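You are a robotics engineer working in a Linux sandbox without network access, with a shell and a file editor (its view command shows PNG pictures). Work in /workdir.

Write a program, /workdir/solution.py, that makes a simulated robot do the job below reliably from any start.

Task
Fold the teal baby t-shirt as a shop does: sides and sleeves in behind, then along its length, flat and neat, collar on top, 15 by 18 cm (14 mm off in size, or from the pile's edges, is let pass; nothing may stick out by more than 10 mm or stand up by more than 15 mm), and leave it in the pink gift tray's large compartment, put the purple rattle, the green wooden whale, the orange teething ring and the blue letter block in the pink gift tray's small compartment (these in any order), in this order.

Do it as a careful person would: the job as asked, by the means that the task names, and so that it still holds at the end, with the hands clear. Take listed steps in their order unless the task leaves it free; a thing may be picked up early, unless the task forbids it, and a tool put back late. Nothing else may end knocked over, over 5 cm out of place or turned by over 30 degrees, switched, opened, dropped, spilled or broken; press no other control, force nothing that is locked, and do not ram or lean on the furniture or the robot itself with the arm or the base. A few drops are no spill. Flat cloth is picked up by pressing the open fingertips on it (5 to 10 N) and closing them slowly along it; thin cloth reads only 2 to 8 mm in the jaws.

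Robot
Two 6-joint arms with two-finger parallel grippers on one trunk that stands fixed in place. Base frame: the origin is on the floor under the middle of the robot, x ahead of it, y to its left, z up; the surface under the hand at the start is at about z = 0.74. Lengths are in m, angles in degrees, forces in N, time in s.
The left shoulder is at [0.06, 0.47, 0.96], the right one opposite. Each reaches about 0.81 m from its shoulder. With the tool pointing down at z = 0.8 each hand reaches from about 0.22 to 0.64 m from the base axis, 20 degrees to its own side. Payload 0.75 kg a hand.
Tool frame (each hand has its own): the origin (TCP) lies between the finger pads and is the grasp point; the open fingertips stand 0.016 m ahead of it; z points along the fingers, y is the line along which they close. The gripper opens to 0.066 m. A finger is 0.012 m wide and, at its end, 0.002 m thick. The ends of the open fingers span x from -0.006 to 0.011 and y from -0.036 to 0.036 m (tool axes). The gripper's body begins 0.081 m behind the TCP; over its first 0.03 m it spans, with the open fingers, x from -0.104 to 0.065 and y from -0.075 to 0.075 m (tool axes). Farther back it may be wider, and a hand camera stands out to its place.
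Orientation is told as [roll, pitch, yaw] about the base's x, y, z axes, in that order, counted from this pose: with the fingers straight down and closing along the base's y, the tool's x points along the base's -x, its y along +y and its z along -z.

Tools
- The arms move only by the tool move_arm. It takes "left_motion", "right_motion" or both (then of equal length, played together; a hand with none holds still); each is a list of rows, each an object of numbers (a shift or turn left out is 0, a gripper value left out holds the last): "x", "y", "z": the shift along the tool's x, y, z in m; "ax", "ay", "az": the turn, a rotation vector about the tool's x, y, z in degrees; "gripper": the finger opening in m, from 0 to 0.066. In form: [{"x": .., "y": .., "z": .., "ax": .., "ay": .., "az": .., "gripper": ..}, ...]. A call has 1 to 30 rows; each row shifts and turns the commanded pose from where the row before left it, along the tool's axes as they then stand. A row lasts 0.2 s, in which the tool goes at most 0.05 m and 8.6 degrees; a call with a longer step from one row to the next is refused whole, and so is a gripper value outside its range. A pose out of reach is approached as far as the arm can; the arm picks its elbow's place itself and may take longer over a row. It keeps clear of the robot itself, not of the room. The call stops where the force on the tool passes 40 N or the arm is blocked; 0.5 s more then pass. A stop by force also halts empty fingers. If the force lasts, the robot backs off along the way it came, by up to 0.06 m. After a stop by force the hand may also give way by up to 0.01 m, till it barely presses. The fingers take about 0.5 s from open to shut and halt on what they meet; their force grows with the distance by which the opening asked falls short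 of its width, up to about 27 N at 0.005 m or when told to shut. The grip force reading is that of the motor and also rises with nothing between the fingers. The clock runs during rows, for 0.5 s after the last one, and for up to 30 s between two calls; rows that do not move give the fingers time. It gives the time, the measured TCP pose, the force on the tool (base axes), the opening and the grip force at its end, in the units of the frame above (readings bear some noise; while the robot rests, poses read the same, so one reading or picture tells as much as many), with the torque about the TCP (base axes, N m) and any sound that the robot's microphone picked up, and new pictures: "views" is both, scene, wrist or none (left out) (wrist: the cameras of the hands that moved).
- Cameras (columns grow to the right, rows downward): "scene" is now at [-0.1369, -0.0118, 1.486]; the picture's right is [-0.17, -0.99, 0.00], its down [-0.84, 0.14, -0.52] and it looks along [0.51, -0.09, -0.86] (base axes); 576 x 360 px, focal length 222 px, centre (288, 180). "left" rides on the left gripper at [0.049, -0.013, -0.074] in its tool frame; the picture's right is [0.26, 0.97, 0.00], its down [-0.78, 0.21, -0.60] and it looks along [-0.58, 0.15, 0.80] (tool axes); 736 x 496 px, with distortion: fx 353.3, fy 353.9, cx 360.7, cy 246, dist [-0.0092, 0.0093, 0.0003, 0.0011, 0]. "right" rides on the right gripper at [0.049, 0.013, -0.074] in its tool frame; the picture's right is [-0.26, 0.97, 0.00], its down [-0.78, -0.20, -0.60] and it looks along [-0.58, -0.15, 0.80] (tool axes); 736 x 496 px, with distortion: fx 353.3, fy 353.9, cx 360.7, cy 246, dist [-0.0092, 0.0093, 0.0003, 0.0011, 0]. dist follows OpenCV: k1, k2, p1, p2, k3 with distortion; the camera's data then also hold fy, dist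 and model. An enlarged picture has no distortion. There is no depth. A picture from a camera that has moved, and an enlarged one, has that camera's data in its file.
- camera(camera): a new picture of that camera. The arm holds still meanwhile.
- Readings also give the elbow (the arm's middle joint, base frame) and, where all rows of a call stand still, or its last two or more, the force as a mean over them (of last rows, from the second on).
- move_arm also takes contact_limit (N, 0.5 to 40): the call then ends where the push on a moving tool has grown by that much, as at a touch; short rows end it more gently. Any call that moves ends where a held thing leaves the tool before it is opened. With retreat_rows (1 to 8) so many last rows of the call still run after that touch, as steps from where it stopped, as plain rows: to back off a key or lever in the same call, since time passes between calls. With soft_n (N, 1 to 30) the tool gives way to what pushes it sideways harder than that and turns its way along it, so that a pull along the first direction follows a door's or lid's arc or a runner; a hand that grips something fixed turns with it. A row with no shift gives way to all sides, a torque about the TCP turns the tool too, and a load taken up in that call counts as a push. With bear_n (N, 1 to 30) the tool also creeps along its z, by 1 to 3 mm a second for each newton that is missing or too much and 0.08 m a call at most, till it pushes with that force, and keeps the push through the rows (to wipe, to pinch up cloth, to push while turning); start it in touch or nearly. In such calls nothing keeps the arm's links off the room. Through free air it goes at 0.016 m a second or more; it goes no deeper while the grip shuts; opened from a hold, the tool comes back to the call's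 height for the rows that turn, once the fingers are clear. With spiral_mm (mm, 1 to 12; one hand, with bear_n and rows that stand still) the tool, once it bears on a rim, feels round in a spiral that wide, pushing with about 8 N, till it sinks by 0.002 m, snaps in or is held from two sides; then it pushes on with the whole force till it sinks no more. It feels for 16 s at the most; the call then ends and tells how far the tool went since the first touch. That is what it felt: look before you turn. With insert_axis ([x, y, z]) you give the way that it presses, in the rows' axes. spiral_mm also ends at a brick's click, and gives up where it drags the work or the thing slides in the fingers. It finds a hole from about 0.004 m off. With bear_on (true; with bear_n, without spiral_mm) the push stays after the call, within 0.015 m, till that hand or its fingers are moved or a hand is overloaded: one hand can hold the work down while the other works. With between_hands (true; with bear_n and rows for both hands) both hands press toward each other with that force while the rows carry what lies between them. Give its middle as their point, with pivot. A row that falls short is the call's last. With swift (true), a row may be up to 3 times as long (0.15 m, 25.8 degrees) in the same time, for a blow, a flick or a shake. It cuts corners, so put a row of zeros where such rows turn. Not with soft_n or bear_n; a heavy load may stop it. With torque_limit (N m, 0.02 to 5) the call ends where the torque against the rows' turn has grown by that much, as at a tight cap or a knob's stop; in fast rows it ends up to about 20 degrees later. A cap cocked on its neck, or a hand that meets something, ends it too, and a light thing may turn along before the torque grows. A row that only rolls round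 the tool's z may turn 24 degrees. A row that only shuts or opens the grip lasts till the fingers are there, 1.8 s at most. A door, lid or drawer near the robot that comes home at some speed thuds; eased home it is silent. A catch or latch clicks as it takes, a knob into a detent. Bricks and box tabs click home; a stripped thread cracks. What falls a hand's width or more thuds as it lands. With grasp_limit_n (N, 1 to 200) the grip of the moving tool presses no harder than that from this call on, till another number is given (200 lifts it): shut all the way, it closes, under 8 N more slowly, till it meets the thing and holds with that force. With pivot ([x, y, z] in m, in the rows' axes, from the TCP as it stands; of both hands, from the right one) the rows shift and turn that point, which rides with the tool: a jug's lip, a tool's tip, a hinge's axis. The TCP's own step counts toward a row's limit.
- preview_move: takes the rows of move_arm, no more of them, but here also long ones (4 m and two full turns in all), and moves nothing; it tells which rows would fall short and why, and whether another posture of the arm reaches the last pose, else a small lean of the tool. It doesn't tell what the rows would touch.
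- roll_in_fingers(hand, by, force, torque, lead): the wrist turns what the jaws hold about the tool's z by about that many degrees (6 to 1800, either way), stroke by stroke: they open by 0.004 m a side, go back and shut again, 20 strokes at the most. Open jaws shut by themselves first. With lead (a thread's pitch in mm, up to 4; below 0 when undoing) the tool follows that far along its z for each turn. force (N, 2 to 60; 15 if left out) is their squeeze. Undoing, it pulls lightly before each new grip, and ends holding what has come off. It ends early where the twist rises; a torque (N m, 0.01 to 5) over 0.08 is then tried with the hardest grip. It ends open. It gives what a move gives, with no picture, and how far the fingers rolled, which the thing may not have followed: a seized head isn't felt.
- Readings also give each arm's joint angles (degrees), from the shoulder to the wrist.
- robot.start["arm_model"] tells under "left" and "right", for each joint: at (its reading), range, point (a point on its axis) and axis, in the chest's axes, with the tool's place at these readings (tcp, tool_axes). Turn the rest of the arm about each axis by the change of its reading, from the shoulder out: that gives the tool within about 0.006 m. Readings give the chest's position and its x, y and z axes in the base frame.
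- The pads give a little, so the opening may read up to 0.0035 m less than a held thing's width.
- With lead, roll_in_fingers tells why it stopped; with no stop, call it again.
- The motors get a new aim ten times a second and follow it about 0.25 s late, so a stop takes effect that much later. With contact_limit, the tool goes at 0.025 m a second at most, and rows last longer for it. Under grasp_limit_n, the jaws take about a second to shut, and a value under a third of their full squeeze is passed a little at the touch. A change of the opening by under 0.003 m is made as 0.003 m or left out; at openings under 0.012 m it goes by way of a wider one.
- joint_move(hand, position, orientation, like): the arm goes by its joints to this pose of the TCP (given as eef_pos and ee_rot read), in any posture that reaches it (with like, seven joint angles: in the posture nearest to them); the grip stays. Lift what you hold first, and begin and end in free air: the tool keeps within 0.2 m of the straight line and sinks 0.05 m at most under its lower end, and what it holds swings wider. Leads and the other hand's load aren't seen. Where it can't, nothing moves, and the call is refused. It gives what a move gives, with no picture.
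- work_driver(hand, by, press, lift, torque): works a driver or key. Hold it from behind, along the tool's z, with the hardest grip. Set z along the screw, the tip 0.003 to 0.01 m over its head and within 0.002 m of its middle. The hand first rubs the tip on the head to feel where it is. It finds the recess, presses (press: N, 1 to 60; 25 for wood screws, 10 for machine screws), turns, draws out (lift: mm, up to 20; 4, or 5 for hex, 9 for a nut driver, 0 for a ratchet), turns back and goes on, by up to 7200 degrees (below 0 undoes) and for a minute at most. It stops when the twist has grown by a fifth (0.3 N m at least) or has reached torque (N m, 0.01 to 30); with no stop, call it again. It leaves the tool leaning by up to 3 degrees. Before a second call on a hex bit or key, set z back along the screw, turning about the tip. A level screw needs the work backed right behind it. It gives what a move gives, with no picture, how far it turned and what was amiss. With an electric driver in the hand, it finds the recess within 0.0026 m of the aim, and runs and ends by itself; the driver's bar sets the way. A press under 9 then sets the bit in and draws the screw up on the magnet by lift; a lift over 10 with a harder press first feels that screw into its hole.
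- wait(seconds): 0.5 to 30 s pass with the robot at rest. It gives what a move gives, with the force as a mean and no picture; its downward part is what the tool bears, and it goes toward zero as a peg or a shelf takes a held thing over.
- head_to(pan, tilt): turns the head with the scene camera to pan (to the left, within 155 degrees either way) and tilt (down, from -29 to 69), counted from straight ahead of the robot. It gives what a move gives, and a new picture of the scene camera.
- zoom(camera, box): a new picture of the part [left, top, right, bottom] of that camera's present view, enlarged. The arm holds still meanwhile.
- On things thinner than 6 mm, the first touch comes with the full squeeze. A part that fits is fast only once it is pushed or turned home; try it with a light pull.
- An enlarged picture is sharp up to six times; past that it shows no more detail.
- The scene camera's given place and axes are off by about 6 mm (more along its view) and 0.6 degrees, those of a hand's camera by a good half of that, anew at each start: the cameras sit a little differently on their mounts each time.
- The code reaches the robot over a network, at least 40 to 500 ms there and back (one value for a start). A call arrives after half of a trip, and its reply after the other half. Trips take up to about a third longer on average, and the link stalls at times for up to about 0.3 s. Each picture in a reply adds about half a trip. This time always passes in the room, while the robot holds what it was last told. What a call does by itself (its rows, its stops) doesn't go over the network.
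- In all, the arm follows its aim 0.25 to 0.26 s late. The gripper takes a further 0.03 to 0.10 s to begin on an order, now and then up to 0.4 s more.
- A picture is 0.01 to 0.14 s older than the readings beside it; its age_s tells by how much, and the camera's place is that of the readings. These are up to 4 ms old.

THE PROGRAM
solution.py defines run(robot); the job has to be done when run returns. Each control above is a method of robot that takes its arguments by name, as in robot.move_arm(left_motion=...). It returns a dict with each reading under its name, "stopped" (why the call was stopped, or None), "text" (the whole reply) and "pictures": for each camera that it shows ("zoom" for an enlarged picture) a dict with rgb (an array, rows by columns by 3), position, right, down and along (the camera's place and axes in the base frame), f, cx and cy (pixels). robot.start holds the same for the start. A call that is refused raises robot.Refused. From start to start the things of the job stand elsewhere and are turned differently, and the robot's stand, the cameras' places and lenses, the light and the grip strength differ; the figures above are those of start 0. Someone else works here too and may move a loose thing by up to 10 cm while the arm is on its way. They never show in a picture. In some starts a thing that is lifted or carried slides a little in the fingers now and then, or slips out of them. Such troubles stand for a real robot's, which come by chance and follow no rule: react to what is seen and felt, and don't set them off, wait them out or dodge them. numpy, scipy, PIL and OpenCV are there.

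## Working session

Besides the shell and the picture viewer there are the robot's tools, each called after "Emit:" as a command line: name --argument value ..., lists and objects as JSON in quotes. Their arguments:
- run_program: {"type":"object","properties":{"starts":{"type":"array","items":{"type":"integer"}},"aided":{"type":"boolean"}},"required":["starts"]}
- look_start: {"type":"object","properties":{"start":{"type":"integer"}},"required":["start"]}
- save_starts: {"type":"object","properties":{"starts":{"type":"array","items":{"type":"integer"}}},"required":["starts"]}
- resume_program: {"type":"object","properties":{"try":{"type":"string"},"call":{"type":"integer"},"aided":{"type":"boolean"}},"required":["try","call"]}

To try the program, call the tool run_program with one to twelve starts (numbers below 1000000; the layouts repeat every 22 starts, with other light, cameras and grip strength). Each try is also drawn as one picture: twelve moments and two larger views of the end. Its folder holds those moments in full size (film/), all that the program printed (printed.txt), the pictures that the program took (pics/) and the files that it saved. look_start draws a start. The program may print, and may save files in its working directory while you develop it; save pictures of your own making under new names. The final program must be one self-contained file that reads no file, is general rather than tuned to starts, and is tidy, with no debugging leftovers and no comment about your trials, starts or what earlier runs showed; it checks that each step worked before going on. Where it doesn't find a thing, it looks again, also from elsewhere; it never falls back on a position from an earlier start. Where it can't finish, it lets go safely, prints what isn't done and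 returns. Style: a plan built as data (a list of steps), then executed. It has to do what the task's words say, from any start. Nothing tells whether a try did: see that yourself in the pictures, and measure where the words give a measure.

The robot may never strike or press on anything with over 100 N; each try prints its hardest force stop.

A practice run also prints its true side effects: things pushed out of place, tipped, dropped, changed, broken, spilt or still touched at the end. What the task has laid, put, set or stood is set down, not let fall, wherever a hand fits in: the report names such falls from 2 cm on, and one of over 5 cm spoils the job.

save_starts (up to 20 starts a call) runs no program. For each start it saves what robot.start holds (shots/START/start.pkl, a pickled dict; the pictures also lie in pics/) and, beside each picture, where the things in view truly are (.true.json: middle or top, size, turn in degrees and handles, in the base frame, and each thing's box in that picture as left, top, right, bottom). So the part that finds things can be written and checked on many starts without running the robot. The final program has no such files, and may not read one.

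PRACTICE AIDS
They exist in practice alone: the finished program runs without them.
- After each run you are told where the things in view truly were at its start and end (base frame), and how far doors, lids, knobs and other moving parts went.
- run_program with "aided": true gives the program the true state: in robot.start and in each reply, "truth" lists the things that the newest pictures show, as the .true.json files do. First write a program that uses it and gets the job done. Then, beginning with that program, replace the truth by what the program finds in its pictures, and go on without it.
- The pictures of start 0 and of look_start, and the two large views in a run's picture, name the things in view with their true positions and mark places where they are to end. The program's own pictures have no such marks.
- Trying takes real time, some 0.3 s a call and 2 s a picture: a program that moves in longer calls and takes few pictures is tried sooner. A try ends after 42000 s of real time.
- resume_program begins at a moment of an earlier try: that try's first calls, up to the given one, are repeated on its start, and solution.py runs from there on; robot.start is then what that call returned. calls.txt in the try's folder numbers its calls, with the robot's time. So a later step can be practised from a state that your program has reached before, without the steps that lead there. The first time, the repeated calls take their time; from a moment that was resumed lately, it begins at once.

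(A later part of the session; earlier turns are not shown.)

```bash
cd /workdir && cat dev/things.py dev/cloth.py
```

```text
# ------------------------------------------------------- the tray and toys

def prism(outline, top, bottom=0.0):
    return np.array([(u, v, z) for u, v in outline for z in (bottom, top)])


def rectangle(near, far, half_width):
    return np.array([(near, -half_width), (far, -half_width), (far, half_width), (near, half_width)])


def balls(centres, radius):
    """Points on balls that rest on the ground."""
    sphere = [np.cos(rise) * unit(around) + np.sin(rise) * UP
              for around in range(0, 360, 30) for rise in np.radians([-60, -30, 0, 30, 60])]
    return np.concatenate([vec(u, v, radius) + radius * np.array(sphere) for u, v in centres])


@dataclass(eq=False)
class Thing:
    """A rigid thing. Its frame has the origin under the place to grip and u along its length."""
    name: str
    hues: tuple         # OpenCV hue: middle and half range
    saturation: tuple   # the least, for its colour and for pale parts
    shapes: list        # its corner points, for each way that it can lie
    period: float       # it can be gripped again after this turn
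    width: float = 0    # between the jaws
    grip: float = 0     # height of the fingertips
    place: tuple = ()   # in the tray's frame


RIM, FLOOR = 0.05, 0.004
TRAY_OUTLINE = rectangle(-0.11, 0.226, 0.095)       # the origin is the middle of the large compartment
LARGE, SMALL = rectangle(-0.107, 0.107, 0.092), rectangle(0.109, 0.223, 0.092)
WHALE = np.array([(0.023, 0.004), (0.018, 0.012), (0.009, 0.016), (-0.022, 0.016), (-0.032, 0.008), (-0.04, -0.013),
                  (-0.03, -0.016), (0.003, -0.016), (0.015, -0.012), (0.022, -0.005)])
TRAY = Thing("pink gift tray", (174, 12), (62, 62), [prism(TRAY_OUTLINE, RIM + FLOOR, FLOOR)], 180)
TOYS = [
    Thing("purple rattle", (139, 14), (80, 80), [balls([(-0.033, 0), (0.033, 0)], 0.0168)], 180, 0.015, 0.005,
          (0.166, -0.06)),
    Thing("green wooden whale", (61, 12), (105, 105), [prism(WHALE, 0.02), prism(WHALE * (1, -1), 0.02)], 180, 0.032, 0.005,
          (0.166, -0.014)),
    Thing("orange teething ring", (12, 4), (150, 150), [balls([0.018 * unit(a)[:2] for a in range(0, 360, 30)], 0.008)], 15,
          0.052, 0.003, (0.143, 0.044)),
    Thing("blue letter block", (109, 8), (80, 30), [prism(rectangle(-0.018, 0.018, 0.018), 0.036)], 90, 0.036, 0.012,
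          (0.197, 0.046)),
]


def inside(points, polygon):
    """How far 2D points lie inside a polygon; negative outside."""
    contour = np.asarray(polygon, np.float32)
    return np.array([cv2.pointPolygonTest(contour, (float(u), float(v)), True) for u, v in np.atleast_2d(points)])


def colour_mask(view, thing):
    """Pixels of the thing's colour, with the paler ones of its hue right beside them."""
    hue, saturation, value = cv2.split(cv2.cvtColor(cv2.GaussianBlur(view.rgb, (0, 0), 0.7), cv2.COLOR_RGB2HSV))
    hued = abs(wrap(hue - float(thing.hues[0]), 180)) <= thing.hues[1]
    strong = (hued & (saturation > thing.saturation[0]) & (value > 55)).astype(np.uint8)
    return strong | (cv2.dilate(strong, box(9)) & hued & (saturation > thing.saturation[1]) & (value > 90))


def blob(view, thing):
    """The pixels of the largest patch of the thing's colour on the table, and of the patches close to it."""
    mask = cv2.morphologyEx(cv2.morphologyEx(colour_mask(view, thing), cv2.MORPH_CLOSE, box(3)), cv2.MORPH_OPEN, box(3))
    count, labels, stats, centres = cv2.connectedComponentsWithStats(mask)
    if count < 2:
        return None
    points = view.points(centres[1:], TABLE + 0.015)
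    areas = stats[1:, 4] * ((points - view.place) @ view.axes[:, 2] / view.focal[0]) ** 2
    areas *= (points[:, 1] > -0.56) & (np.hypot(points[:, 0], points[:, 1]) < 1.05) & (stats[1:, 4] > 12)
    if areas.max() < 0.0002:
        return None
    close = np.linalg.norm(points - points[areas.argmax()], axis=1) < np.ptp(thing.shapes[0][:, 0])
    return np.argwhere(np.isin(labels, 1 + np.flatnonzero(close & (areas > 0.05 * areas.max()))))[:, ::-1]


def hull(points):
    return points[cv2.convexHull(points.astype(np.float32), returnPoints=False)[:, 0]].astype(float)


def perimeter(polygon):
    return np.cumsum([0, *np.linalg.norm(np.roll(polygon, -1, 0) - polygon, axis=1)])


def unhidden(view, pixels):
    """Those of the pixels that border neither on the robot nor on the picture's edge."""
    hsv = cv2.cvtColor(cv2.GaussianBlur(view.rgb, (0, 0), 1.2), cv2.COLOR_RGB2HSV)
    robot = cv2.morphologyEx(((hsv[..., 2] < 85) & (hsv[..., 1] < 75)).astype(np.uint8), cv2.MORPH_OPEN, box(7))
    robot[[0, -1]], robot[:, [0, -1]] = 1, 1
    col, row = np.round(pixels).astype(int).T
    return pixels[cv2.dilate(robot, box(9))[row, col] == 0]


def locate(view, thing, floor=0.0):
    """The thing's frame and the share of its silhouette that the picture confirms, or (None, 0)."""
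    pixels = blob(view, thing)
    if pixels is None:
        return None, 0
    seen = hull(pixels)
    marks = perimeter(seen)
    outline = unhidden(view, np.column_stack(
        [np.interp(np.linspace(0, marks[-1], 60, False), marks, [*side, side[0]]) for side in seen.T]))
    if len(outline) < 12:
        return None, 0
    middle = view.points(pixels.mean(0), TABLE + floor + thing.shapes[0][:, 2].mean())[0]
    scale = 0.002 * view.focal[0] / ((middle - view.place) @ view.axes[:, 2])

    def silhouette(state, shape):
        return hull(view.pixels(Frame(*state).carry(shape) + floor * UP))

    def fit(shape, angle):
        guess = vec(*(middle - shape[:, 0].mean() * unit(angle))[:2], angle)
        return least_squares(lambda state: outline_distance(outline, silhouette(state, shape)) / scale, guess,
                             x_scale=[0.01, 0.01, 10], loss="soft_l1", max_nfev=15)

    turns = np.arange(0, 360 if len(thing.shapes) > 1 else thing.period, 45)
    best, shape = min(((fit(shape, angle), shape) for shape in thing.shapes for angle in turns),
                      key=lambda pair: pair[0].cost)
    whole = min(1, marks[-1] / perimeter(silhouette(best.x, shape))[-1])
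    return Frame(*best.x[:2], wrap(best.x[2])), whole * np.sum(abs(best.fun) < 2) / 60


def end_for_end(tray):
    return Frame(*tray.at(2 * TRAY_OUTLINE[:, 0].mean(), 0)[:2], wrap(tray.angle + 180))


def locate_tray(view):
    """As locate, with the divider telling the tray's ends apart."""
    tray, share = locate(view, TRAY)
    if tray is None:
        return None, 0
    pink = colour_mask(view, TRAY)

    def divider(frame):
        pixels = view.pixels([frame.at(0.108, v, 0.04) for v in np.linspace(-0.06, 0.06, 13)])
        col, row = np.clip(np.round(pixels), 0, vec(*pink.shape[::-1]) - 1).astype(int).T
        return pink[row, col].mean()

    return max(tray, end_for_end(tray), key=divider), share


# ------------------------------------------------------------- basic moves

def park(rig, hands, opening=None):
    rig.untrim(hands)
    rig.go({hand: (vec(0.3, 0.46 * SIDE[hand], 0.97), orient(0)) for hand in hands}, step=0.04, opening=opening)
    for hand in hands:
        rig.synchronise(hand)


def withdraw(rig, hands):
    """Lift the hands and park them, the one nearer to the robot first."""
    rig.untrim(hands)
    aims = {hand: rig.arms[hand].aim for hand in hands}
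    rig.go({hand: rig.arms[hand].leaned(vec(*tip[:2], max(tip[2], TABLE + 0.11)), axes)
            for hand, (tip, axes) in aims.items()}, step=0.02)
    if len(hands) > 1:
        first = min(hands, key=lambda hand: aims[hand][0][0])
        rig.go(rig.shifted([first], vec(0, 0.14 * SIDE[first], 0.03)), step=0.04)
    park(rig, hands)


def lower(rig, poses, heights, opening=None):
    """Bring the hands down over their poses in stages, trimming away what they miss."""
    def above(height):
        return {hand: rig.arms[hand].leaned(tip + height * UP, axes) if height > 0.05 else (tip + height * UP, axes)
                for hand, (tip, axes) in poses.items()}
    rig.go(above(0.085), above(heights[0]), opening=opening)
    for height in heights[1:]:
        for hand in poses:
            arm = rig.arms[hand]
            arm.trim = np.clip(arm.trim + 0.8 * (arm.aim[0] - rig.where(hand)[0]), -0.012, 0.012)
        rig.go(above(height), step=0.01)


def press(rig, poses, force):
    """Press the fingertips down: lightly first, then in full from the height at which they have come to rest."""
    def pushing(push):
        return {hand: rig.arms[hand].pushing(pose, -push * UP) for hand, pose in poses.items()}
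    rig.go(poses, pushing(3), step=0.006, rest=1)
    poses = {hand: (tip + UP * np.clip(rig.where(hand)[0][2] - tip[2] - 0.001, -0.003, 0.006), axes)
             for hand, (tip, axes) in poses.items()}
    rig.go(pushing(force), step=0.006, rest=1)


def ease_off(rig, poses):
    """End a press: lift the hands a little from where they have come to stand."""
    rig.untrim(poses)
    rig.go({hand: (rig.where(hand)[0] + 0.018 * UP, axes) for hand, (_, axes) in poses.items()}, step=0.01)


# ------------------------------------------------------------- cloth moves

def slide(rig, frame, goal, spots, force=8):
    """Press the open hands on the cloth at {hand: (u, v, height, heading)} and slide it from its frame to the goal."""
    def poses(at):
        return {hand: rig.arms[hand].level(at.at(*spot[:3]), at.angle + spot[3]) for hand, spot in spots.items()}
    start, end = poses(frame), poses(goal)
    lower(rig, start, [0.04, 0.022, 0.012], OPEN)
    press(rig, start, force)
    offsets = {hand: rig.where(hand)[0] - start[hand][0] for hand in spots}
    rig.go(*[{hand: rig.arms[hand].pushing((tip + offsets[hand] * UP, axes), -force * UP)
              for hand, (tip, axes) in poses(frame.toward(goal, k)).items()} for k in (1 / 3, 2 / 3, 1)],
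           step=0.012, spin=3)
    misses = {hand: (end[hand][0] + offsets[hand] - rig.where(hand)[0]) * (1, 1, 0) for hand in spots}
    rig.go({hand: (rig.arms[hand].aim[0] + misses[hand], rig.arms[hand].aim[1]) for hand in spots}, step=0.012)
    ease_off(rig, end)
    withdraw(rig, list(spots))


def pinch(rig, grasps, width, force):
    """Pinch up an edge with each hand, {hand: (point for the inner finger, outward direction, tool axes)}."""
    poses = {hand: (point + out * width / 2, axes) for hand, (point, out, axes) in grasps.items()}
    lower(rig, poses, [0.036, 0.02, 0.009], width)
    press(rig, poses, force)
    for h in grasps: rig.snap_hand('press', h)  #dbg
    for _ in range(3):
        start = max(map(rig.opening, grasps))
        if not rig.jaws(grasps, [*np.arange(start - 0.005, 0.008, -0.005), 0.0, 0.0], may_stop=True):
            break
    ease_off(rig, poses)
    for h in grasps: rig.snap_hand('shut', h)  #dbg
    check_hold(rig, grasps)


def check_hold(rig, hands):
    for hand in hands:
        if rig.opening(hand) < 0.0002:
            raise Failure(f"the {hand} hand holds no cloth")


def rolled(axes, out, degrees):
    """The axes turned so that the finger on the outward side stands lower."""
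    return turn(np.radians(degrees) * np.cross(UP, out)) @ axes


def carry_over(rig, ends, apexes, rows=18):
    """Take the pinched cloth along arches to the end poses. An apex of 1 makes a half circle."""
    paths = {}
    for hand, (last, end_axes) in ends.items():
        first, axes = rig.arms[hand].aim
        rise, paths[hand] = apexes[hand] * np.linalg.norm(last - first) / 2, []
        for k in np.linspace(0, 1, rows + 1)[1:]:
            share = (1 - np.cos(np.pi * k)) / 2
            tip = first + (last - first) * share + UP * rise * np.sin(np.pi * k)
            paths[hand].append((*rig.arms[hand].leaned(tip, axes @ turn(rotvec(axes.T @ end_axes) * share)), None))
    rig.play(paths)
    check_hold(rig, ends)


# -------------------------------------------------------- seeing the shirt

def search(rig, point, width):
    """Scene pictures to look for a thing in: round the point, then all over the table, then with the head turned."""
    yield rig.look(point, width)
    yield rig.look(vec(0.45, 0.03, TABLE), 1.4)
    for pan in (20, -20):
        rig.turn_head(pan, HEAD_TILT)
        view = rig.look(vec(0.45, 0.016 * pan, TABLE), 1.0)
        rig.turn_head(0, HEAD_TILT)
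        yield view


def cloth_middle(view):
    count, labels, stats, _ = cv2.connectedComponentsWithStats(cloth_mask(view))
    if count < 2:
        return None
    rows, cols = np.nonzero(labels == 1 + stats[1:, 4].argmax())
    return view.points(vec(cols.mean(), rows.mean()), CLOTH)[0]


def folded_outline(folds):
    """The shirt's outline, cut along the folds {side: (slope, offset)}."""
    polygon = SHIRT
    for side, line in folds.items():
        beyond, cut = side * polygon[:, 1] - np.polyval(line, polygon[:, 0]), []
        for k, point in enumerate(polygon):
            if beyond[k] * beyond[k - 1] < 0:
                cut.append(point + (polygon[k - 1] - point) * beyond[k] / (beyond[k] - beyond[k - 1]))
            if beyond[k] <= 0:
                cut.append(point)
        polygon = np.array(cut)
    return polygon


def find_shirt(rig, folds):
    """The frame of the shirt, flat but for the folds, with its origin in the middle of the hem."""
    for view in search(rig, vec(0.46, 0.02, TABLE), 0.75):
        rig.keep(view, 'shirt')  #dbg
        middle, edge = cloth_middle(view), cloth_edge(view, count=250)
        if middle is None or len(edge) < 40:
            continue
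        fits = [fit_outline(view.points(edge, CLOTH), folded_outline(folds),
                            Frame(*(middle - SHIRT_MIDDLE * unit(angle))[:2], angle), 0.008) for angle in (0, -25, 25)]
        shirt, share = max(fits, key=lambda fit: fit[1])
        rig.note('shirt', shirt, round(share, 2))  #dbg
        if share > 0.6:
            return shirt
    raise Failure("the shirt is not to be seen lying flat")


def measure_fold(rig, guess, folds, side):
    """The shirt's frame as its other half shows it, and the line of the fold on this side (None if hidden)."""
    view = rig.look(guess.at(0.17, 0), 0.6)
    rig.keep(view, 'fold')  #dbg
    points, shirt = view.points(cloth_edge(view, count=400), CLOTH), guess
    outline = folded_outline({other: line for other, line in folds.items() if other != side})
    for _ in range(2):
        half = points[side * shirt.local(points)[:, 1] < 0.02]
        if len(half) > 20:
            shirt, share = fit_outline(half, outline, shirt, 0.006)
    u, v = shirt.local(points).T
    on_fold = (side * v > 0.04) & (u > 0.02) & (u < 0.31)
    seen = on_fold.sum() > 20 and np.ptp(u[on_fold]) > 0.15
    line = np.polyfit(u[on_fold], side * v[on_fold], 1) if seen else None
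    rig.note('fold', side, shirt, round(share, 2), len(points), None if line is None else (np.round(np.polyval(line, [0.03, 0.24]), 4), np.round([u[on_fold].min(), u[on_fold].max()], 2)))  #dbg
    return shirt, line


def measure_pack(view, guess, height):
    """The folded shirt's frame, with the origin in the middle of its near end, and its length and width."""
    points = view.points(cloth_edge(view, 1 - cloth_mask(view), 400), height)
    if len(points) < 40:
        raise Failure("the folded shirt is not to be seen")
    u, v = guess.local(points).T
    v = v - (v.min() + v.max()) / 2
    flanks = [(side * v > 0.04) & (u > u.min() + 0.025) & (u < u.max() - 0.035) for side in (1, -1)]
    if min(flank.sum() for flank in flanks) < 5:
        raise Failure("the shirt does not lie as a pack")
    pack = Frame(*guess.origin[:2], guess.angle + np.degrees(np.mean([np.polyfit(u[k], v[k], 1)[0] for k in flanks])))
    u, v = pack.local(points).T
    middle = np.mean([np.median(v[flank]) for flank in flanks])
    end = np.median(u[(abs(v - middle) < 0.05) & (u < u.min() + 0.03)])
    return Frame(*pack.at(end, middle)[:2], pack.angle), u.max() - end, np.ptp(v)
```

```bash
cd /workdir && sed -n 1,420p dev/job.py
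```

```text
# ------------------------------------------------------------ the work plan

HEAD_TILT = 52
ATTEMPTS = 4
PACK_LENGTH, PACK_WIDTH, TOLERANCE = 0.18, 0.15, 0.014

# Where the things are brought so that both hands reach them.
FOLD_STATION = {"left": Frame(0.31, -0.071, 22), "right": Frame(0.301, 0.076, -12)}
PACK_STATION = Frame(0.268, 0.0, -2)
TRAY_FOR_TOYS = Frame(0.33, 0.07, 0)
TRAY_LANE = -0.345


@dataclass
class Job:
    """What is known of the work so far."""
    rig: Rig
    attempt: int = 0                            # at the present step
    folds: dict = field(default_factory=dict)   # side: line of its fold
    toys: dict = field(default_factory=dict)    # toy: frame as last seen
    pack: Frame = None
    tray: Frame = None                          # as last seen
    home: Frame = None                          # where the tray belongs


# Places over the shirt from which the left hand's camera sees its outline: u, v, height, heading, tilt.
SURVEY = [(0.03, 0.19, 0.19, -40, 0), (0.03, 0.0, 0.13, 5, 0), (0.15, 0.09, 0.09, -30, 0),
          (0.21, 0.19, 0.11, -95, 0), (0.17, 0.0, 0.11, -50, 22)]


def survey(job):
    """Look at the flat shirt with all cameras, to learn how the arms and cameras truly stand."""
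    rig = job.rig
    rig.turn_head(0, HEAD_TILT)
    park(rig, HANDS, OPEN)
    shirt = find_shirt(rig, {})
    scene_views = [rig.look(shirt.at(0.17, 0), 0.65)]
    hand_views = {hand: [] for hand in HANDS}
    for hand in HANDS:
        for u, v, height, heading, tilt in SURVEY:
            tip = shirt.at(u, v * SIDE[hand], height)
            tip[0] = max(tip[0], 0.28)
            rig.go({hand: rig.arms[hand].leaned(tip, orient(heading * SIDE[hand], tilt))}, step=0.04, rest=1)
            hand_views[hand].append(rig.look_with(hand))
        park(rig, [hand])
    scene_views.append(rig.look(shirt.at(0.17, 0), 0.65))
    agreement = rig.calibrate(scene_views, hand_views, shirt)
    if min(agreement) < 0.5 or np.mean(agreement) < 0.85:
        raise Failure("the cameras do not agree on where the shirt lies")


# ---- the tray

def find_tray(job):
    for view in search(job.rig, job.tray.at(0.06, 0) if job.tray else vec(0.48, -0.3, TABLE), 0.7):
        tray, share = locate_tray(view)
        job.rig.keep(view, 'tray'); job.rig.note('tray', tray, round(share, 2), job.rig.thing('large compartment'))  #dbg
        if share > 0.5:
            break
    else:
        raise Failure("the tray is not to be seen")
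    if job.tray and abs(wrap(tray.angle - job.tray.angle)) > 90:
        tray = end_for_end(tray)
    job.tray = tray
    return tray


def drag_tray(job, goal, within=0.012, beyond=0.0):
    """Take the tray by its right wall and slide it to the goal; with beyond, round by that far beyond it."""
    rig, arm = job.rig, job.rig.arms["right"]

    def pose(at):
        return {"right": arm.level(at.at(0.04, -0.0935, 0.03), at.angle)}

    for _ in range(3):
        tray = find_tray(job)
        if tray.near(goal, within, 4):
            return
        lower(rig, pose(tray), [0.055, 0.032], 0.03)
        rig.go(pose(tray), step=0.01)
        rig.jaws(["right"], [0.015, 0.0, 0.0], grasp_limit_n=15)
        if 0.001 < rig.opening("right") < 0.008:
            way = [Frame(*goal.at(beyond, v)[:2], goal.angle) for v in (goal.local(tray.origin)[1], 0)] if beyond else []
            rig.go(*[pose(a.toward(b, k)) for a, b in zip([tray, *way], [*way, goal]) for k in (1 / 3, 2 / 3, 1)],
                   step=0.016, spin=3)
            rig.settle(["right"], 0.003, (1, 1, 0), 1)
            job.tray = goal
        rig.jaws(["right"], [0.024, 0.024], grasp_limit_n=200)
        withdraw(rig, ["right"])
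    if not find_tray(job).near(goal, 2 * within, 8):
        raise Failure("the tray does not get to its place")


def make_room(job):
    """Move the tray and the toys out of the space that the folding needs."""
    tray = find_tray(job)
    job.home = job.home or tray
    if tray.carry(TRAY_OUTLINE)[:, 1].max() > TRAY_LANE + 0.105:
        drag_tray(job, Frame(np.clip(tray.origin[0], 0.36, 0.5), TRAY_LANE, 0))
    pack = PACK_STATION.carry(rectangle(0, PACK_LENGTH, 0.11))
    clear_toys(job, [pack, *[station.carry(SHIRT) for station in FOLD_STATION.values()]], 0.012)


def bring_tray_for_toys(job):
    clear_toys(job, [TRAY_FOR_TOYS.carry(TRAY_OUTLINE)], 0.025)
    drag_tray(job, TRAY_FOR_TOYS)
#dbg{
    rig, tray = job.rig, job.tray
    for u, v in ((0.02, 0.0), (-0.005, 0.015), (-0.03, -0.01)):
        rig.go({'left': rig.arms['left'].leaned(tray.at(u, v, 0.2), orient(tray.angle, -20))}, step=0.04, rest=1, opening=OPEN); rig.snap_hand('top', 'left')
    rig.snap('side', tray.at(0, 0), 0.35); rig.shirt_truth(tray)
    park(rig, ['left'])
    with open('frames.pkl', 'ab') as f: pickle.dump(('top', *tray.origin[:2], tray.angle), f)
#dbg}


def return_tray(job):
    drag_tray(job, job.home, 0.015)


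# ---- the shirt

FOLD_AT = vec(0.03, 0.24)           # where along the shirt a side fold is measured: by the hem, by the sleeve
HALF_WIDTH = vec(0.062, 0.072)      # to aim at there; the folds give a little when the pack is lifted, most at the hem
BEND = vec(0.014, 0.021)            # cloth that the fold's bend takes up there

# The way of the hem to the shoulders: u, height, share of the skew. Its top sets where the fold falls.
HEM_WAY = [(0.15, 0.168, 0), (0.21, 0.162, 0), (0.279, 0.125, -0.4), (0.329, 0.07, -0.8), (0.352, 0.026, -1)]


def bring_shirt(job, goal, spots):
    for within in (0.012, 0.018, 0.025):
        shirt = find_shirt(job.rig, job.folds)
        if shirt.near(goal, within, 4):
            return shirt
        slide(job.rig, shirt, goal, spots)
    raise Failure("the shirt does not slide to its place")


def fold_side(job, hand):
    """Fold a side with its sleeve onto the back: this hand takes the cuff, the other one the seam by the hem."""
    rig, side, other = job.rig, SIDE[hand], OTHER[hand]
    if job.folds:
        beside_flap = 2 * np.polyval(job.folds[-side], 0.07) - 0.139
        shirt = bring_shirt(job, FOLD_STATION[hand], {other: (0.07, -side * beside_flap, 0.004, 90 * side),
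                                                      hand: (0.25, 0.1 * side, 0.004, -45 * side)})
        shirt, line = measure_fold(rig, shirt, job.folds, -side)
        job.folds[-side] = job.folds[-side] if line is None else line
        wanted = HALF_WIDTH + np.clip(HALF_WIDTH - np.polyval(job.folds[-side], FOLD_AT), -0.003, 0.003)
    else:
        shirt = bring_shirt(job, FOLD_STATION[hand], {h: (0.19, 0.09 * SIDE[h], 0.004, -45 * SIDE[h]) for h in HANDS})
        wanted = HALF_WIDTH
    depth = 0.016 + 0.003 * job.attempt
    grasps, creases = {}, {}
    for h, (u, v), skew in ((other, (0.018, 0.1356), 0), (hand, (0.229, 0.197), 32)):
        out = unit(shirt.angle + side * (90 + skew))
        point = shirt.at(u, side * v, 0.002) - out * depth
        axes = rolled(orient(shirt.angle + side * skew), out, 8)
        grasps[h] = point, out, rig.arms[h].leaned(point + 0.01 * out, axes, shirt.angle)[1]
        creases[h] = shirt.local(point)

    def ends(high, short=(0, 0)):
        (hem_u, hem_v), (cuff_u, cuff_v) = creases[other], creases[hand]
        across, high = 2 * wanted + BEND + short, high + (0.006 if job.folds else 0)
        seam = shirt.at(hem_u, side * across[0] - hem_v, 0.018 + high)
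        cuff = shirt.at(cuff_u, side * across[1] - cuff_v, 0.013 + high)
        return {other: (seam, rolled(rig.arms[other].level(seam, shirt.angle)[1], side * shirt.v, -25)),
                hand: rig.arms[hand].level(cuff, shirt.angle - 32 * side, 42)}

    pinch(rig, grasps, depth + 0.007, 6)
    carry_over(rig, ends(0.016, (0.012, 0.018)), {other: 0.93, hand: 0.83 if job.folds else 0.78})
    shirt, line = measure_fold(rig, shirt, job.folds, side)
    rig.note('wanted', wanted, 'miss', [np.round([m @ shirt.u * 1000, m @ shirt.v * side * 1000]) for m in [pose[0] - rig.where(h)[0] for h, pose in ends(0).items()]])  #dbg
    rig.go(ends(0.016), step=0.008)
    rig.settle(HANDS, 0.003, (1, 1, 0), 1)
    rig.go(ends(0), step=0.008)
    rig.jaws(HANDS, [0.012, 0.016, 0.016])
    withdraw(rig, HANDS)
    shirt, line = measure_fold(rig, shirt, job.folds, side)
    rig.shirt_truth(shirt)  #dbg
    if line is None or np.polyval(line, FOLD_AT).max() > 0.1:
        raise Failure("the side has not stayed folded")
    job.folds[side] = line


def find_pack(job):
    view = job.rig.look(job.pack.at(0.09, 0), 0.45)
    job.pack, length, width = measure_pack(view, job.pack, TABLE + 0.008)
    job.rig.keep(view, 'pack'); job.rig.note('pack', job.pack, 'len %.3f wid %.3f' % (length, width)); job.rig.shirt_truth(job.pack)  #dbg
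    return length, width


def facing(rig, frame, u, v, height, skew=0.0, roll=0.0):
    """Poses of both hands side by side at u, closing along u. With a skew they close toward the near corners."""
    poses = {}
    for hand in HANDS:
        heading = frame.angle - (90 + skew) * SIDE[hand]
        axes = rolled(orient(heading, 30), unit(heading - 90 * SIDE[hand]), roll)
        poses[hand] = rig.arms[hand].leaned(frame.at(u, v + 0.045 * SIDE[hand], height), axes, frame.angle)
    return poses


def pinch_near_end(job, frame, v, depth, height, stances):
    """Pinch up the near end of the cloth with both hands, in the first (skew, roll) that keeps them off the robot."""
    rig, depth = job.rig, depth + 0.003 * job.attempt
    for skew, roll in stances:
        if all(rig.arms[hand].has_room(pose, 0.003 * job.attempt)
               for hand, pose in facing(rig, frame, depth / 2 - 0.005, v, height, skew, roll).items()):
            break
    pinch(rig, {hand: (tip, -unit(frame.angle - skew * SIDE[hand]), axes)
                for hand, (tip, axes) in facing(rig, frame, depth, v, height, skew, roll).items()}, depth + 0.008, 7)
    rig.note('skew', skew, roll)  #dbg
    return skew


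def fold_length(job):
    """Take the hem at both sides and lay it on the shoulders."""
    rig, shirt = job.rig, find_shirt(job.rig, job.folds)
    hem, shoulders = np.polyval(job.folds[1] - job.folds[-1], [0.01, 0.33]) / 2
    skew = pinch_near_end(job, shirt, hem, 0.022, 0.005, [(0, 8), (8, 8), (16, 8), (24, 8)])
    rig.go(facing(rig, shirt, 0.025, hem, 0.09, skew), step=0.012)
    view = rig.look(shirt.at(0.17, 0), 0.6)
    points = view.points(cloth_edge(view, count=400), CLOTH)
    shirt, share = fit_outline(points[shirt.local(points)[:, 0] > 0.13], folded_outline(job.folds), shirt, 0.006)
    rig.keep(view, 'lifted'); rig.note('lifted', shirt, share)  #dbg
    rig.go(*[facing(rig, shirt, u, shoulders + 0.005, height, skew * share) for u, height, share in HEM_WAY], step=0.014)
    check_hold(rig, HANDS)
    rig.settle(HANDS, 0.003, (1, 1, 0), 1)
    rig.snap('laid', shirt.at(0.27, 0), 0.4); rig.shirt_truth(shirt)  #dbg
    rig.jaws(HANDS, [0.014, 0.03, 0.03])
    rig.go({hand: rig.arms[hand].leaned(tip + vec(0, 0.015 * SIDE[hand], 0.07), axes)
            for hand in HANDS for tip, axes in [rig.arms[hand].aim]}, step=0.02)
    park(rig, HANDS)
    job.pack = Frame(*shirt.at(0.175, 0)[:2], shirt.angle)
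    length, width = find_pack(job)
    if length > PACK_LENGTH + 0.045:
        raise Failure("the hem has not stayed on the shoulders")


def bring_pack(job):
    for _ in range(3):
        find_pack(job)
        if job.pack.near(PACK_STATION, 0.012, 6):
            return
        slide(job.rig, job.pack, PACK_STATION, {"left": (0.08, 0.012, 0.012, -45)})
        job.pack = PACK_STATION
    raise Failure("the folded shirt does not slide to its place")


# The way of the pack's folded end over the rim and down into the tray: u, height, share of the turn of the hands.
OVER_RIM = [(-0.13, 0.115, 0), (-0.06, 0.115, 0.25), (-0.015, 0.1, 0.5), (0.022, 0.074, 0.8)]
DOWN_IN = [(0.048, 0.048, 1), (0.066, 0.031, 1)]
END_SKEW = -16


def lay_in(job):
    """Roll the pack over the tray's near wall by its folded end, so that it lies in the tray with the collar on top."""
    rig = job.rig
    length, _ = find_pack(job)
    drag_tray(job, Frame(*job.pack.at(length + 0.112, 0)[:2], job.pack.angle), 0.008, 0.025)
    find_pack(job)
    pack, tray = job.pack, job.tray
    skew = pinch_near_end(job, pack, 0, 0.024, 0.008, P['stances'])
    rig.go(facing(rig, pack, 0.02, 0, 0.05, skew), facing(rig, pack, 0.07, 0, 0.11), step=0.012)
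    rig.snap('half', pack.at(0.1, 0, 0.05), 0.45); rig.shirt_truth(pack)  #dbg
    rig.go(*[facing(rig, tray, u, 0, height, END_SKEW * share) for u, height, share in OVER_RIM[:2]], step=0.012)
    rig.snap('hang', tray.at(-0.06, 0, 0.05), 0.45); rig.shirt_truth(tray)  #dbg
    rig.go(*[facing(rig, tray, u, 0, height, END_SKEW * share) for u, height, share in OVER_RIM[2:]], step=0.012)
    check_hold(rig, HANDS)
    rig.snap('rim', tray.at(0.0, 0, 0.05), 0.45); rig.shirt_truth(tray)  #dbg
    rig.go(*[facing(rig, tray, u, 0, height, END_SKEW * share) for u, height, share in DOWN_IN], step=0.012)
    rig.settle(HANDS, 0.003, (1, 1, 0), 1)
    rig.snap('in', tray.at(0, 0), 0.4); rig.shirt_truth(tray)  #dbg
    u, height, _ = DOWN_IN[-1]
    rig.play({hand: [(*facing(rig, tray, u + 0.15 * opening, 0, height + 0.2 * opening, END_SKEW)[hand], opening)
                     for opening in (0.014, 0.024, 0.032, 0.032)] for hand in HANDS})
    rig.untrim(HANDS)
    rig.go(facing(rig, tray, u + 0.005, 0, 0.08, END_SKEW), facing(rig, tray, u - 0.01, 0, 0.13, END_SKEW), step=0.012)
    park(rig, HANDS)
#dbg{
    tray = find_tray(job)
    rig.snap('done', tray.at(0, 0), 0.35); rig.shirt_truth(tray)
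    tuck_trial(job)
#dbg}


# ---- the toys

OVERHANG = 0.19     # up to this x the robot's front overhangs the table


def footprint(toy, frame):
    return hull(frame.carry(toy.shapes[0])[:, :2])


def find_toy(job, toy):
    """Look for a toy with the scene camera, and with the left hand's where the robot hides the table."""
    rig = job.rig
    last = job.toys[toy].origin if toy in job.toys else vec(0.45, 0.35, TABLE)
    for view in search(rig, last, 0.8):
        frame, _ = locate(view, toy)
        if frame:
            view = rig.look(frame.origin, 0.3)
            closer, share = locate(view, toy)
            rig.keep(view, toy.name.split()[-1]); rig.note(toy.name, closer, round(share, 2), rig.thing(toy.name))  #dbg
            job.toys[toy] = closer or frame
            return job.toys[toy]
    for y in (0.5, 0.36, 0.22, 0.08):
        rig.go({"left": (vec(0.27, y, TABLE + 0.13), orient(0, -25))}, opening=OPEN, step=0.04, rest=1)
        frame, _ = locate(rig.look_with("left"), toy)
        if frame:
            job.toys[toy] = frame
            return frame
    raise Failure(f"the {toy.name} is not to be seen")


def jaw_opening(toy):
    return min(OPEN, toy.width + 0.024)


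def grip_pose(toy, frame, axes, opening, floor=0.0):
    """The pose in which the fingers flank the toy's middle and stay off the ground."""
    middle = toy.shapes[0][:, 2].mean()
    height = max(toy.grip, 0.002 + abs(axes[2, 1]) * opening / 2 + abs(axes[2, 0]) * 0.008)
    return frame.at(0, 0, floor + middle) + axes[:, 2] * (middle - height) / -axes[2, 2], axes


def choose_grip(job, toy, frame):
    """The most upright pose in reach for gripping the toy, with its fingers clear of the things around."""
    arm, opening = job.rig.arms["left"], jaw_opening(toy)
    others = [footprint(other, seen) for other, seen in job.toys.items() if other is not toy]
    others.append(footprint(TRAY, job.tray))
    azimuth, options = bearing(frame.origin - arm.shoulder), []
    for heading, skew, lean in product(frame.angle + np.arange(0, 360, toy.period),
                                       (0, -20, 20) if toy.period > 45 else (0,), range(0, 49, 3)):
        twist = abs(wrap(heading - azimuth))
        for toward in {azimuth, 180, heading + skew, heading + skew + 180} if twist < 115 else ():
            axes = turn(np.radians(lean) * unit(toward - 90)) @ orient(heading + skew)
            pose = grip_pose(toy, frame, axes, opening)
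            fingers = [(pose[0] + side * (opening / 2 + 0.004) * axes[:, 1])[:2] for side in (1, -1)]
            crowding = max(max(inside(fingers, other).max() + 0.012, 0) for other in others)
            options.append((max(lean, 3 * lean - 66) + abs(skew) + 90 * abs(axes[2, 1]) + 3000 * crowding + twist / 15,
                            pose))
    for _, pose in sorted(options, key=lambda option: option[0]):
        if arm.reaches(pose) and arm.has_room(pose) and job.rig.can_reach("left", pose):
            return pose
    raise Failure(f"the {toy.name} is out of reach")


def pick(job, toy):
    """Grip a toy and lift it a little. Returns the tool's pitch along the toy."""
    rig, arm = job.rig, job.rig.arms["left"]
    pose = choose_grip(job, toy, job.toys[toy])
    for _ in range(4):
        tip, axes = pose
        hover = tip + 0.03 * UP - 0.045 * axes[:, 2]
        if arm.has_room((hover + 0.025 * axes[:, 0], axes)):
            hover = hover + 0.025 * axes[:, 0]
        hover[0] = max(hover[0], OVERHANG + 0.03)
        rig.go({"left": arm.leaned(hover + 0.04 * UP, axes)}, {"left": arm.leaned(hover, axes)},
               opening=OPEN, step=0.04, rest=1)
        view = rig.look_with("left")
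        frame, share = locate(view, toy)
        rig.keep(view, 'hover'); rig.note('hover', frame, round(share, 2))  #dbg
        if frame is None:
            raise Failure(f"the {toy.name} is no longer where it was")
        job.toys[toy], pose = frame, choose_grip(job, toy, frame)
        if share > 0.6 and np.linalg.norm(pose[0] - tip) < 0.015:
            break
    tip, axes = pose
    rig.note('grip lean', rig.lean(axes), 'roll %.0f' % np.degrees(axes[2, 1]))  #dbg
    rig.go({"left": (tip - 0.04 * axes[:, 2], axes)}, opening=jaw_opening(toy), step=0.02)
    rig.settle(["left"], 0.002, (1, 1, 0), 1)
    rig.go({"left": pose}, step=0.008)
    rig.settle(["left"], 0.003, tries=1)
    rig.jaws(["left"], [toy.width + 0.006, 0.0, 0.0], grasp_limit_n=20)
    rig.untrim(["left"])
    tip = tip + vec(max(OVERHANG + 0.01 - footprint(toy, frame)[:, 0].min(), 0), 0, 0)
    rig.go(*[{"left": arm.leaned(tip + height * UP, axes)} for height in (0.004, 0.03)], step=0.015)
    rig.snap_hand('held', 'left')  #dbg
    if abs(rig.opening("left") - toy.width) > 0.01:
        raise Failure(f"the hand has missed the {toy.name}")
    return np.degrees(np.arcsin(-axes[2, 0]))


def set_down(job, toy, frame, pitch, floor=0.0, by_way_of=()):
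    """Carry the gripped toy over the points to the frame, and let go of it on the ground."""
    rig, arm = job.rig, job.rig.arms["left"]
    axes = arm.leaned(frame.at(0, 0, floor + toy.grip), orient(frame.angle, pitch))[1]
    tip, axes = grip_pose(toy, frame, axes, toy.width, floor)
    high = tip[2] + 0.066
    way = [(rig.arms["left"].aim[0], rig.arms["left"].aim[1]), *[(point, axes) for point in by_way_of], (tip, axes)]
    rig.go(*[{"left": arm.leaned(vec(*point[:2], high + 0.008), turned)} for point, turned in way], step=0.025)
    rig.settle(["left"], 0.002, (1, 1, 0), 2)
    rig.snap('over', tip, 0.3)  #dbg
    if abs(rig.opening("left") - toy.width) > 0.01:
        raise Failure(f"the {toy.name} has slipped from the hand")
    for height in (0.03, 0.012, 0.0):
        rig.go({"left": (tip + height * UP, axes)}, step=0.01)
        miss = rig.where("left")[0] - arm.aim[0]
        if miss[2] > 0.014:
            raise Failure(f"the {toy.name} has met something on its way down")
        arm.trim = np.clip(arm.trim - miss * (0.6, 0.6, 0), -0.012, 0.012)
    rig.settle(["left"], 0.002, (0, 0, 1), 1)
    rig.snap_hand('down', 'left')  #dbg
    rig.jaws(["left"], [min(OPEN, rig.opening("left") + 0.012)] * 2, grasp_limit_n=200)
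    rig.go({"left": (tip - 0.03 * axes[:, 2], axes)}, {"left": arm.leaned(tip - 0.03 * axes[:, 2] + 0.06 * UP, axes)},
           step=0.015)
    rig.untrim(["left"])
    job.toys[toy] = frame


def free_spot(job, toy):
    """The nearest place left of the work space that is well clear of the other toys."""
    spots = [vec(x, y, TABLE) for x in np.arange(0.33, 0.54, 0.02) for y in np.arange(0.33, 0.52, 0.02)]

    def cost(spot):
        room = min(-inside(spot[:2], footprint(other, seen))[0] for other, seen in job.toys.items() if other is not toy)
```

```bash
cd /workdir && sed -n 420,560p dev/job.py; cat dev/x0.py; cat dev/t2.py; cat dev/lg.sh dev/show.sh
```

```text
        room = min(-inside(spot[:2], footprint(other, seen))[0] for other, seen in job.toys.items() if other is not toy)
        return np.linalg.norm(spot - job.toys[toy].origin) - 20 * min(room, 0.07)

    return Frame(*min(spots, key=cost)[:2], 0)


def clear_toys(job, outlines, margin):
    """Set those toys aside that lie within the margin of any of the outlines."""
    for toy in TOYS:
        find_toy(job, toy)
    for toy in TOYS:
        if any(inside(footprint(toy, job.toys[toy]), outline[:, :2]).max() > -margin for outline in outlines):
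            pitch = pick(job, toy)
            set_down(job, toy, free_spot(job, toy), pitch)
    park(job.rig, ["left"])


def is_stowed(job, toy):
    """Whether the scene camera shows the toy down in the small compartment."""
    view = job.rig.look(job.tray.at(0.166, 0), 0.3)
    job.rig.keep(view, 'stowed'); job.rig.note(job.rig.thing(toy.name))  #dbg
    pixels = blob(view, toy)
    return pixels is not None and inside(job.tray.local(view.points(pixels.mean(0), TABLE + 0.02)), SMALL)[0] > 0


def stow(job, toy):
    """Put a toy in its place in the small compartment."""
    rig, tray = job.rig, find_tray(job)
    if not is_stowed(job, toy):
        find_toy(job, toy)
        pitch = pick(job, toy)
        if not -20 < pitch < 35:
            set_down(job, toy, free_spot(job, toy), pitch)
            pitch = pick(job, toy)
        set_down(job, toy, Frame(*tray.at(*toy.place)[:2], tray.angle), np.clip(pitch, 0, 15), FLOOR,
                 [tray.at(toy.place[0], 0.16)])
        park(rig, ["left"])
        if not is_stowed(job, toy):
            raise Failure(f"the {toy.name} is not in the small compartment")


# ---- running it

def let_go(rig):
    """Lower what the hands hold until it rests, open them and take them away."""
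    low = [hand for hand in HANDS if rig.where(hand)[0][2] < 0.95 or abs(rig.where(hand)[0][1]) < 0.4]
    holding = [hand for hand in low if rig.reply[hand + "_grasp_force"] > 5 and rig.opening(hand) > 0.0002]
    if holding:
        drop = min(rig.where(hand)[0][2] for hand in holding) - TABLE - 0.008
        rig.go(rig.shifted(holding, -max(drop, 0) * UP), step=0.01, contact_limit=12, may_stop=True)
    for hand in low:
        rig.jaws([hand], [min(OPEN, rig.opening(hand) + 0.016)] * 2, grasp_limit_n=200, may_stop=True)
    if low:
        withdraw(rig, low)


def make_plan():
    """The steps in their order: what each is for, the function that does and checks it, and its arguments."""
    return [
        ("survey the flat shirt", survey),
        ("make room for the folding", make_room),
        ("fold the left side and sleeve in", fold_side, "left"),
        ("fold the right side and sleeve in", fold_side, "right"),
        ("fold the shirt along its length", fold_length),
        ("bring the folded shirt near", bring_pack),
        ("lay the shirt in the large compartment", lay_in),
        ("bring the tray to the toys", bring_tray_for_toys),
        *[(f"put the {toy.name} in the small compartment", stow, toy) for toy in TOYS],
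        ("put the tray back", return_tray),
    ]


def carry_out(job, purpose, action, *arguments):
    """Do a step, afresh where it fails. Returns whether it is done."""
    for job.attempt in range(ATTEMPTS):
        job.rig.note('STEP', purpose, job.attempt); save_job(job, purpose)  #dbg
        try:
            action(job, *arguments)
            return True
        except (Failure, job.rig.robot.Refused) as trouble:
            print(f"Trying to {purpose}: {trouble}")
            job.rig.note('FAILED', trouble)  #dbg
            try:
                let_go(job.rig)
            except (Failure, job.rig.robot.Refused) as trouble:
                print(f"Taking the hands away: {trouble}")
    return False


def run(robot):
    job, plan = Job(Rig(robot)), make_plan()
    job, plan = dev_setup(robot)  #dbg
    for number, step in enumerate(plan):
        if not carry_out(job, *step):
            print("Not done:", "; ".join(purpose for purpose, *_ in plan[number:]))
            return
    print("Done.")
#dbg{
def save_job(job, purpose):
    rig = job.rig
    F = lambda f: f and (*f.origin[:2], f.angle)
    state = dict(purpose=purpose, reply={k: v for k, v in rig.reply.items() if k not in ('pictures', 'truth')}, arms={h: dict(a.__dict__) for h, a in rig.arms.items()}, scene_errors=rig.scene_errors,
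                 folds=job.folds, toys={t.name: F(f) for t, f in job.toys.items()}, frames={k: F(getattr(job, k)) for k in ('pack', 'tray', 'home')}, calls=CALLS[0])
    with open('job.pkl', 'ab') as f: pickle.dump(state, f)
    rig.note('CALL', CALLS[0])
CALLS = [0]
class Counting:
    def __init__(self, robot): self.__dict__['robot'] = robot
    def __getattr__(self, name):
        v = getattr(self.robot, name)
        if name in ('start', 'Refused'): return v
        def call(**kw):
            CALLS[0] += 1
            return v(**kw)
        return call
def load_job(robot, folder, calls):
    with open('/workdir/runs/%s/job.pkl' % folder, 'rb') as f:
        while True:
            st = pickle.load(f)
            if st['calls'] == calls: break
    rig = Rig.__new__(Rig); rig.robot = Counting(robot); rig.reply = st['reply']; rig.scene_errors = st['scene_errors']; CALLS[0] = calls
    rig.arms = {}
    for h, d in st['arms'].items(): rig.arms[h] = Arm.__new__(Arm); rig.arms[h].__dict__.update(d)
    rig.t0 = time.time(); rig.count = 0; rig.truth = None
    rig.turn_head(0, HEAD_TILT)
    job = Job(rig, 0, st['folds'], {t: Frame(*st['toys'][t.name]) for t in TOYS if t.name in st['toys']}, *[f and Frame(*f) for f in st['frames'].values()])
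    return job, st['purpose']
#dbg}

ATTEMPTS = 2
_k = [12, 1, 9, 20, 4, 10, 13, 17].index(start_no())
P = dict(stances=[(0, 5), (0, 2), (8, 2), (8, 0), (16, 0)])
if _k % 2:
    P = dict(stances=[(8, 15), (16, 15), (16, 11), (16, 7), (16, 3)]); PACK_STATION = Frame(0.287, 0.0, -2)
if _k // 2 % 2:
    OVER_RIM = [(-0.13, 0.115, 0), (-0.07, 0.115, 0.25), (-0.035, 0.095, 0.5), (-0.005, 0.055, 0.8)]
    DOWN_IN = [(0.025, 0.035, 1), (0.066, 0.031, 1)]


def tuck_trial(job):
    rig, tray = job.rig, job.tray
    t = rig.thing('shirt'); neck = tray.local(t['neck']); hem = np.mean([tray.local(p) for p in t['own_corners'][:2]], 0)
    hand = 'right' if neck[1] - hem[1] > -5e-3 else 'left'; side, arm = SIDE[hand], rig.arms[hand]
    u = max(hem[0] + 0.022, -0.08)
    def pose(v, height):
        return {hand: arm.level(tray.at(u, side * (v + 0.016), height), tray.angle)}
    lower(rig, pose(0.089, 0.007), [0.06, 0.035, 0.02], 0.032)
    rig.go(pose(0.089, 0.007), step=0.006); rig.settle([hand], 0.002, (0, 0, 1), 1)
    rig.snap_hand('t0', hand)
    end = max(side * neck[1] + 0.069, 0.064)
    rig.note('tuck', hand, u, end)
    rig.go(pose(end, 0.007), step=0.005); rig.settle([hand], 0.002, (1, 1, 0), 1)
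    rig.snap_hand('t1', hand); rig.shirt_truth(tray)
    rig.go(pose(0.084, 0.012), pose(0.084, 0.07), step=0.008)
    withdraw(rig, [hand])
    tray = find_tray(job)
    rig.snap('tucked', tray.at(0, 0), 0.35); rig.shirt_truth(tray)
import sys, pickle, cv2, numpy as np, glob, re
sys.path.insert(0,'/workdir/dev')
from load import views
G={}; exec(open('/workdir/dev/core.py').read()+open('/workdir/dev/things.py').read()+open('/workdir/dev/cloth.py').read(),G); globals().update({k:v for k,v in G.items() if not k.startswith('__')})
tiles=[]
for run in [d for a in sys.argv[2:] for d in sorted(glob.glob('/workdir/runs/%s*'%a if '_' not in a else '/workdir/runs/'+a))]:
    vs=views(run,G); w=[x for x in vs if x.tag==sys.argv[1]]
    if not w: continue
    w=w[-1]; tray,_=locate_tray([x for x in vs if x.tag=='tray' and x.n<w.n][-1])
    if abs(tray.angle)>90: tray=end_for_end(tray)
    p=tray.local(w.points(cloth_edge(w,1-cloth_mask(w),600),TABLE+0.014))
    r,g,b,t=w.shares(); hsv=cv2.cvtColor(cv2.GaussianBlur(w.rgb,(0,0),1),cv2.COLOR_RGB2HSV)
    cm=cloth_mask(w); fill=cv2.erode(cv2.fillConvexPoly(np.zeros(r.shape,np.uint8),cv2.convexHull(cv2.findNonZero(cm)),1),box(21))
    holes=cv2.morphologyEx(fill&(r>0.3)&(w.rgb[...,0]>2.2*np.median(w.rgb[...,0][cm>0])),cv2.MORPH_OPEN,box(9)); rows,cols=np.nonzero(holes)
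    if not len(rows): print(run,'none',w.rgb.shape,cm.sum(),np.median(w.rgb[cm>0],0)); continue
    q=tray.local(w.points(np.c_[cols,rows],TABLE+0.03)); mid=(q[:,1].min()+q[:,1].max())/2
    u,v=p.T; near=u<q[:,0].min()-0.02; far=(u>q[:,0].max()+0.01)&(u<u.max()-0.03); midz=~near&(u<q[:,0].max())
    f=lambda k:(v[k].max()-mid, mid-v[k].min())
    print(run[-11:],'print u %3d..%3d mid %3d w %3d'%(q[:,0].min()*1e3,q[:,0].max()*1e3,mid*1e3,np.ptp(q[:,1])*1e3),'near L,R',np.round(np.array(f(near))*1e3),'W %d'%(sum(f(near))*1e3),'mid',np.round(np.array(f(midz))*1e3),'far',np.round(np.array(f(far))*1e3) if far.any() else '', 'u %d..%d'%(u.min()*1e3,u.max()*1e3))
    res=0.0006; U,V=np.meshgrid(np.arange(0.125,-0.11,-res),np.arange(0.1,-0.1,-res),indexing='ij')
    px=w.pixels(tray.carry(np.c_[U.ravel(),V.ravel(),np.full(U.size,0.014)])).astype(np.float32).reshape(*U.shape,2)
    im=cv2.convertScaleAbs(cv2.remap(w.rgb,px[...,0],px[...,1],1)[...,::-1],alpha=1.6)
    for a,b_ in p: cv2.circle(im,(int((0.1-b_)/res),int((0.125-a)/res)),1,(255,255,255),-1)
    cv2.putText(im,run.split('/')[-1].replace('start',''),(4,16),0,0.55,(0,0,0),2); tiles.append(im)
n=6
while len(tiles)%n: tiles.append(0*tiles[0])
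cv2.imwrite('/workdir/tmp/a.png',np.vstack([np.hstack(tiles[i:i+n]) for i in range(0,len(tiles),n)]))
#!/bin/bash
# usage: lg.sh RUN FROM
for d in /workdir/runs/$1_start*; do echo == $(basename $d); sed -n "/STEP $2/,\$p" $d/log.txt | grep '^#' | grep -v '# tray' | sed 's/array//g; s/Frame//; s/^# //; s/truth //; s/  */ /g; s/\[ /[/g' | cut -c1-${3:-150}; done
#!/bin/bash
# usage: show.sh RUN tag... ; a row of pictures for each start of the run (tag:n takes the n-th of that tag, -1 the last)
cd /workdir; r=$1; shift; files=""
for d in runs/${r}_start*; do for t in "$@"; do n=${t#*:}; [ "$n" = "$t" ] && n=-1
f=$(python3 -c "import glob;g=sorted(glob.glob('$d/d???_${t%%:*}.jpg'));print(g[$n] if len(g)>max($n,-1-($n)) else 'tmp/none.jpg')"); files="$files $f"; done; done
[ -f tmp/none.jpg ] || python3 -c "import cv2,numpy as np;cv2.imwrite('tmp/none.jpg',np.zeros((36,57,3),np.uint8))"
python3 dev/sheet.py ${COLS:-4} ${W:-480} $files
```

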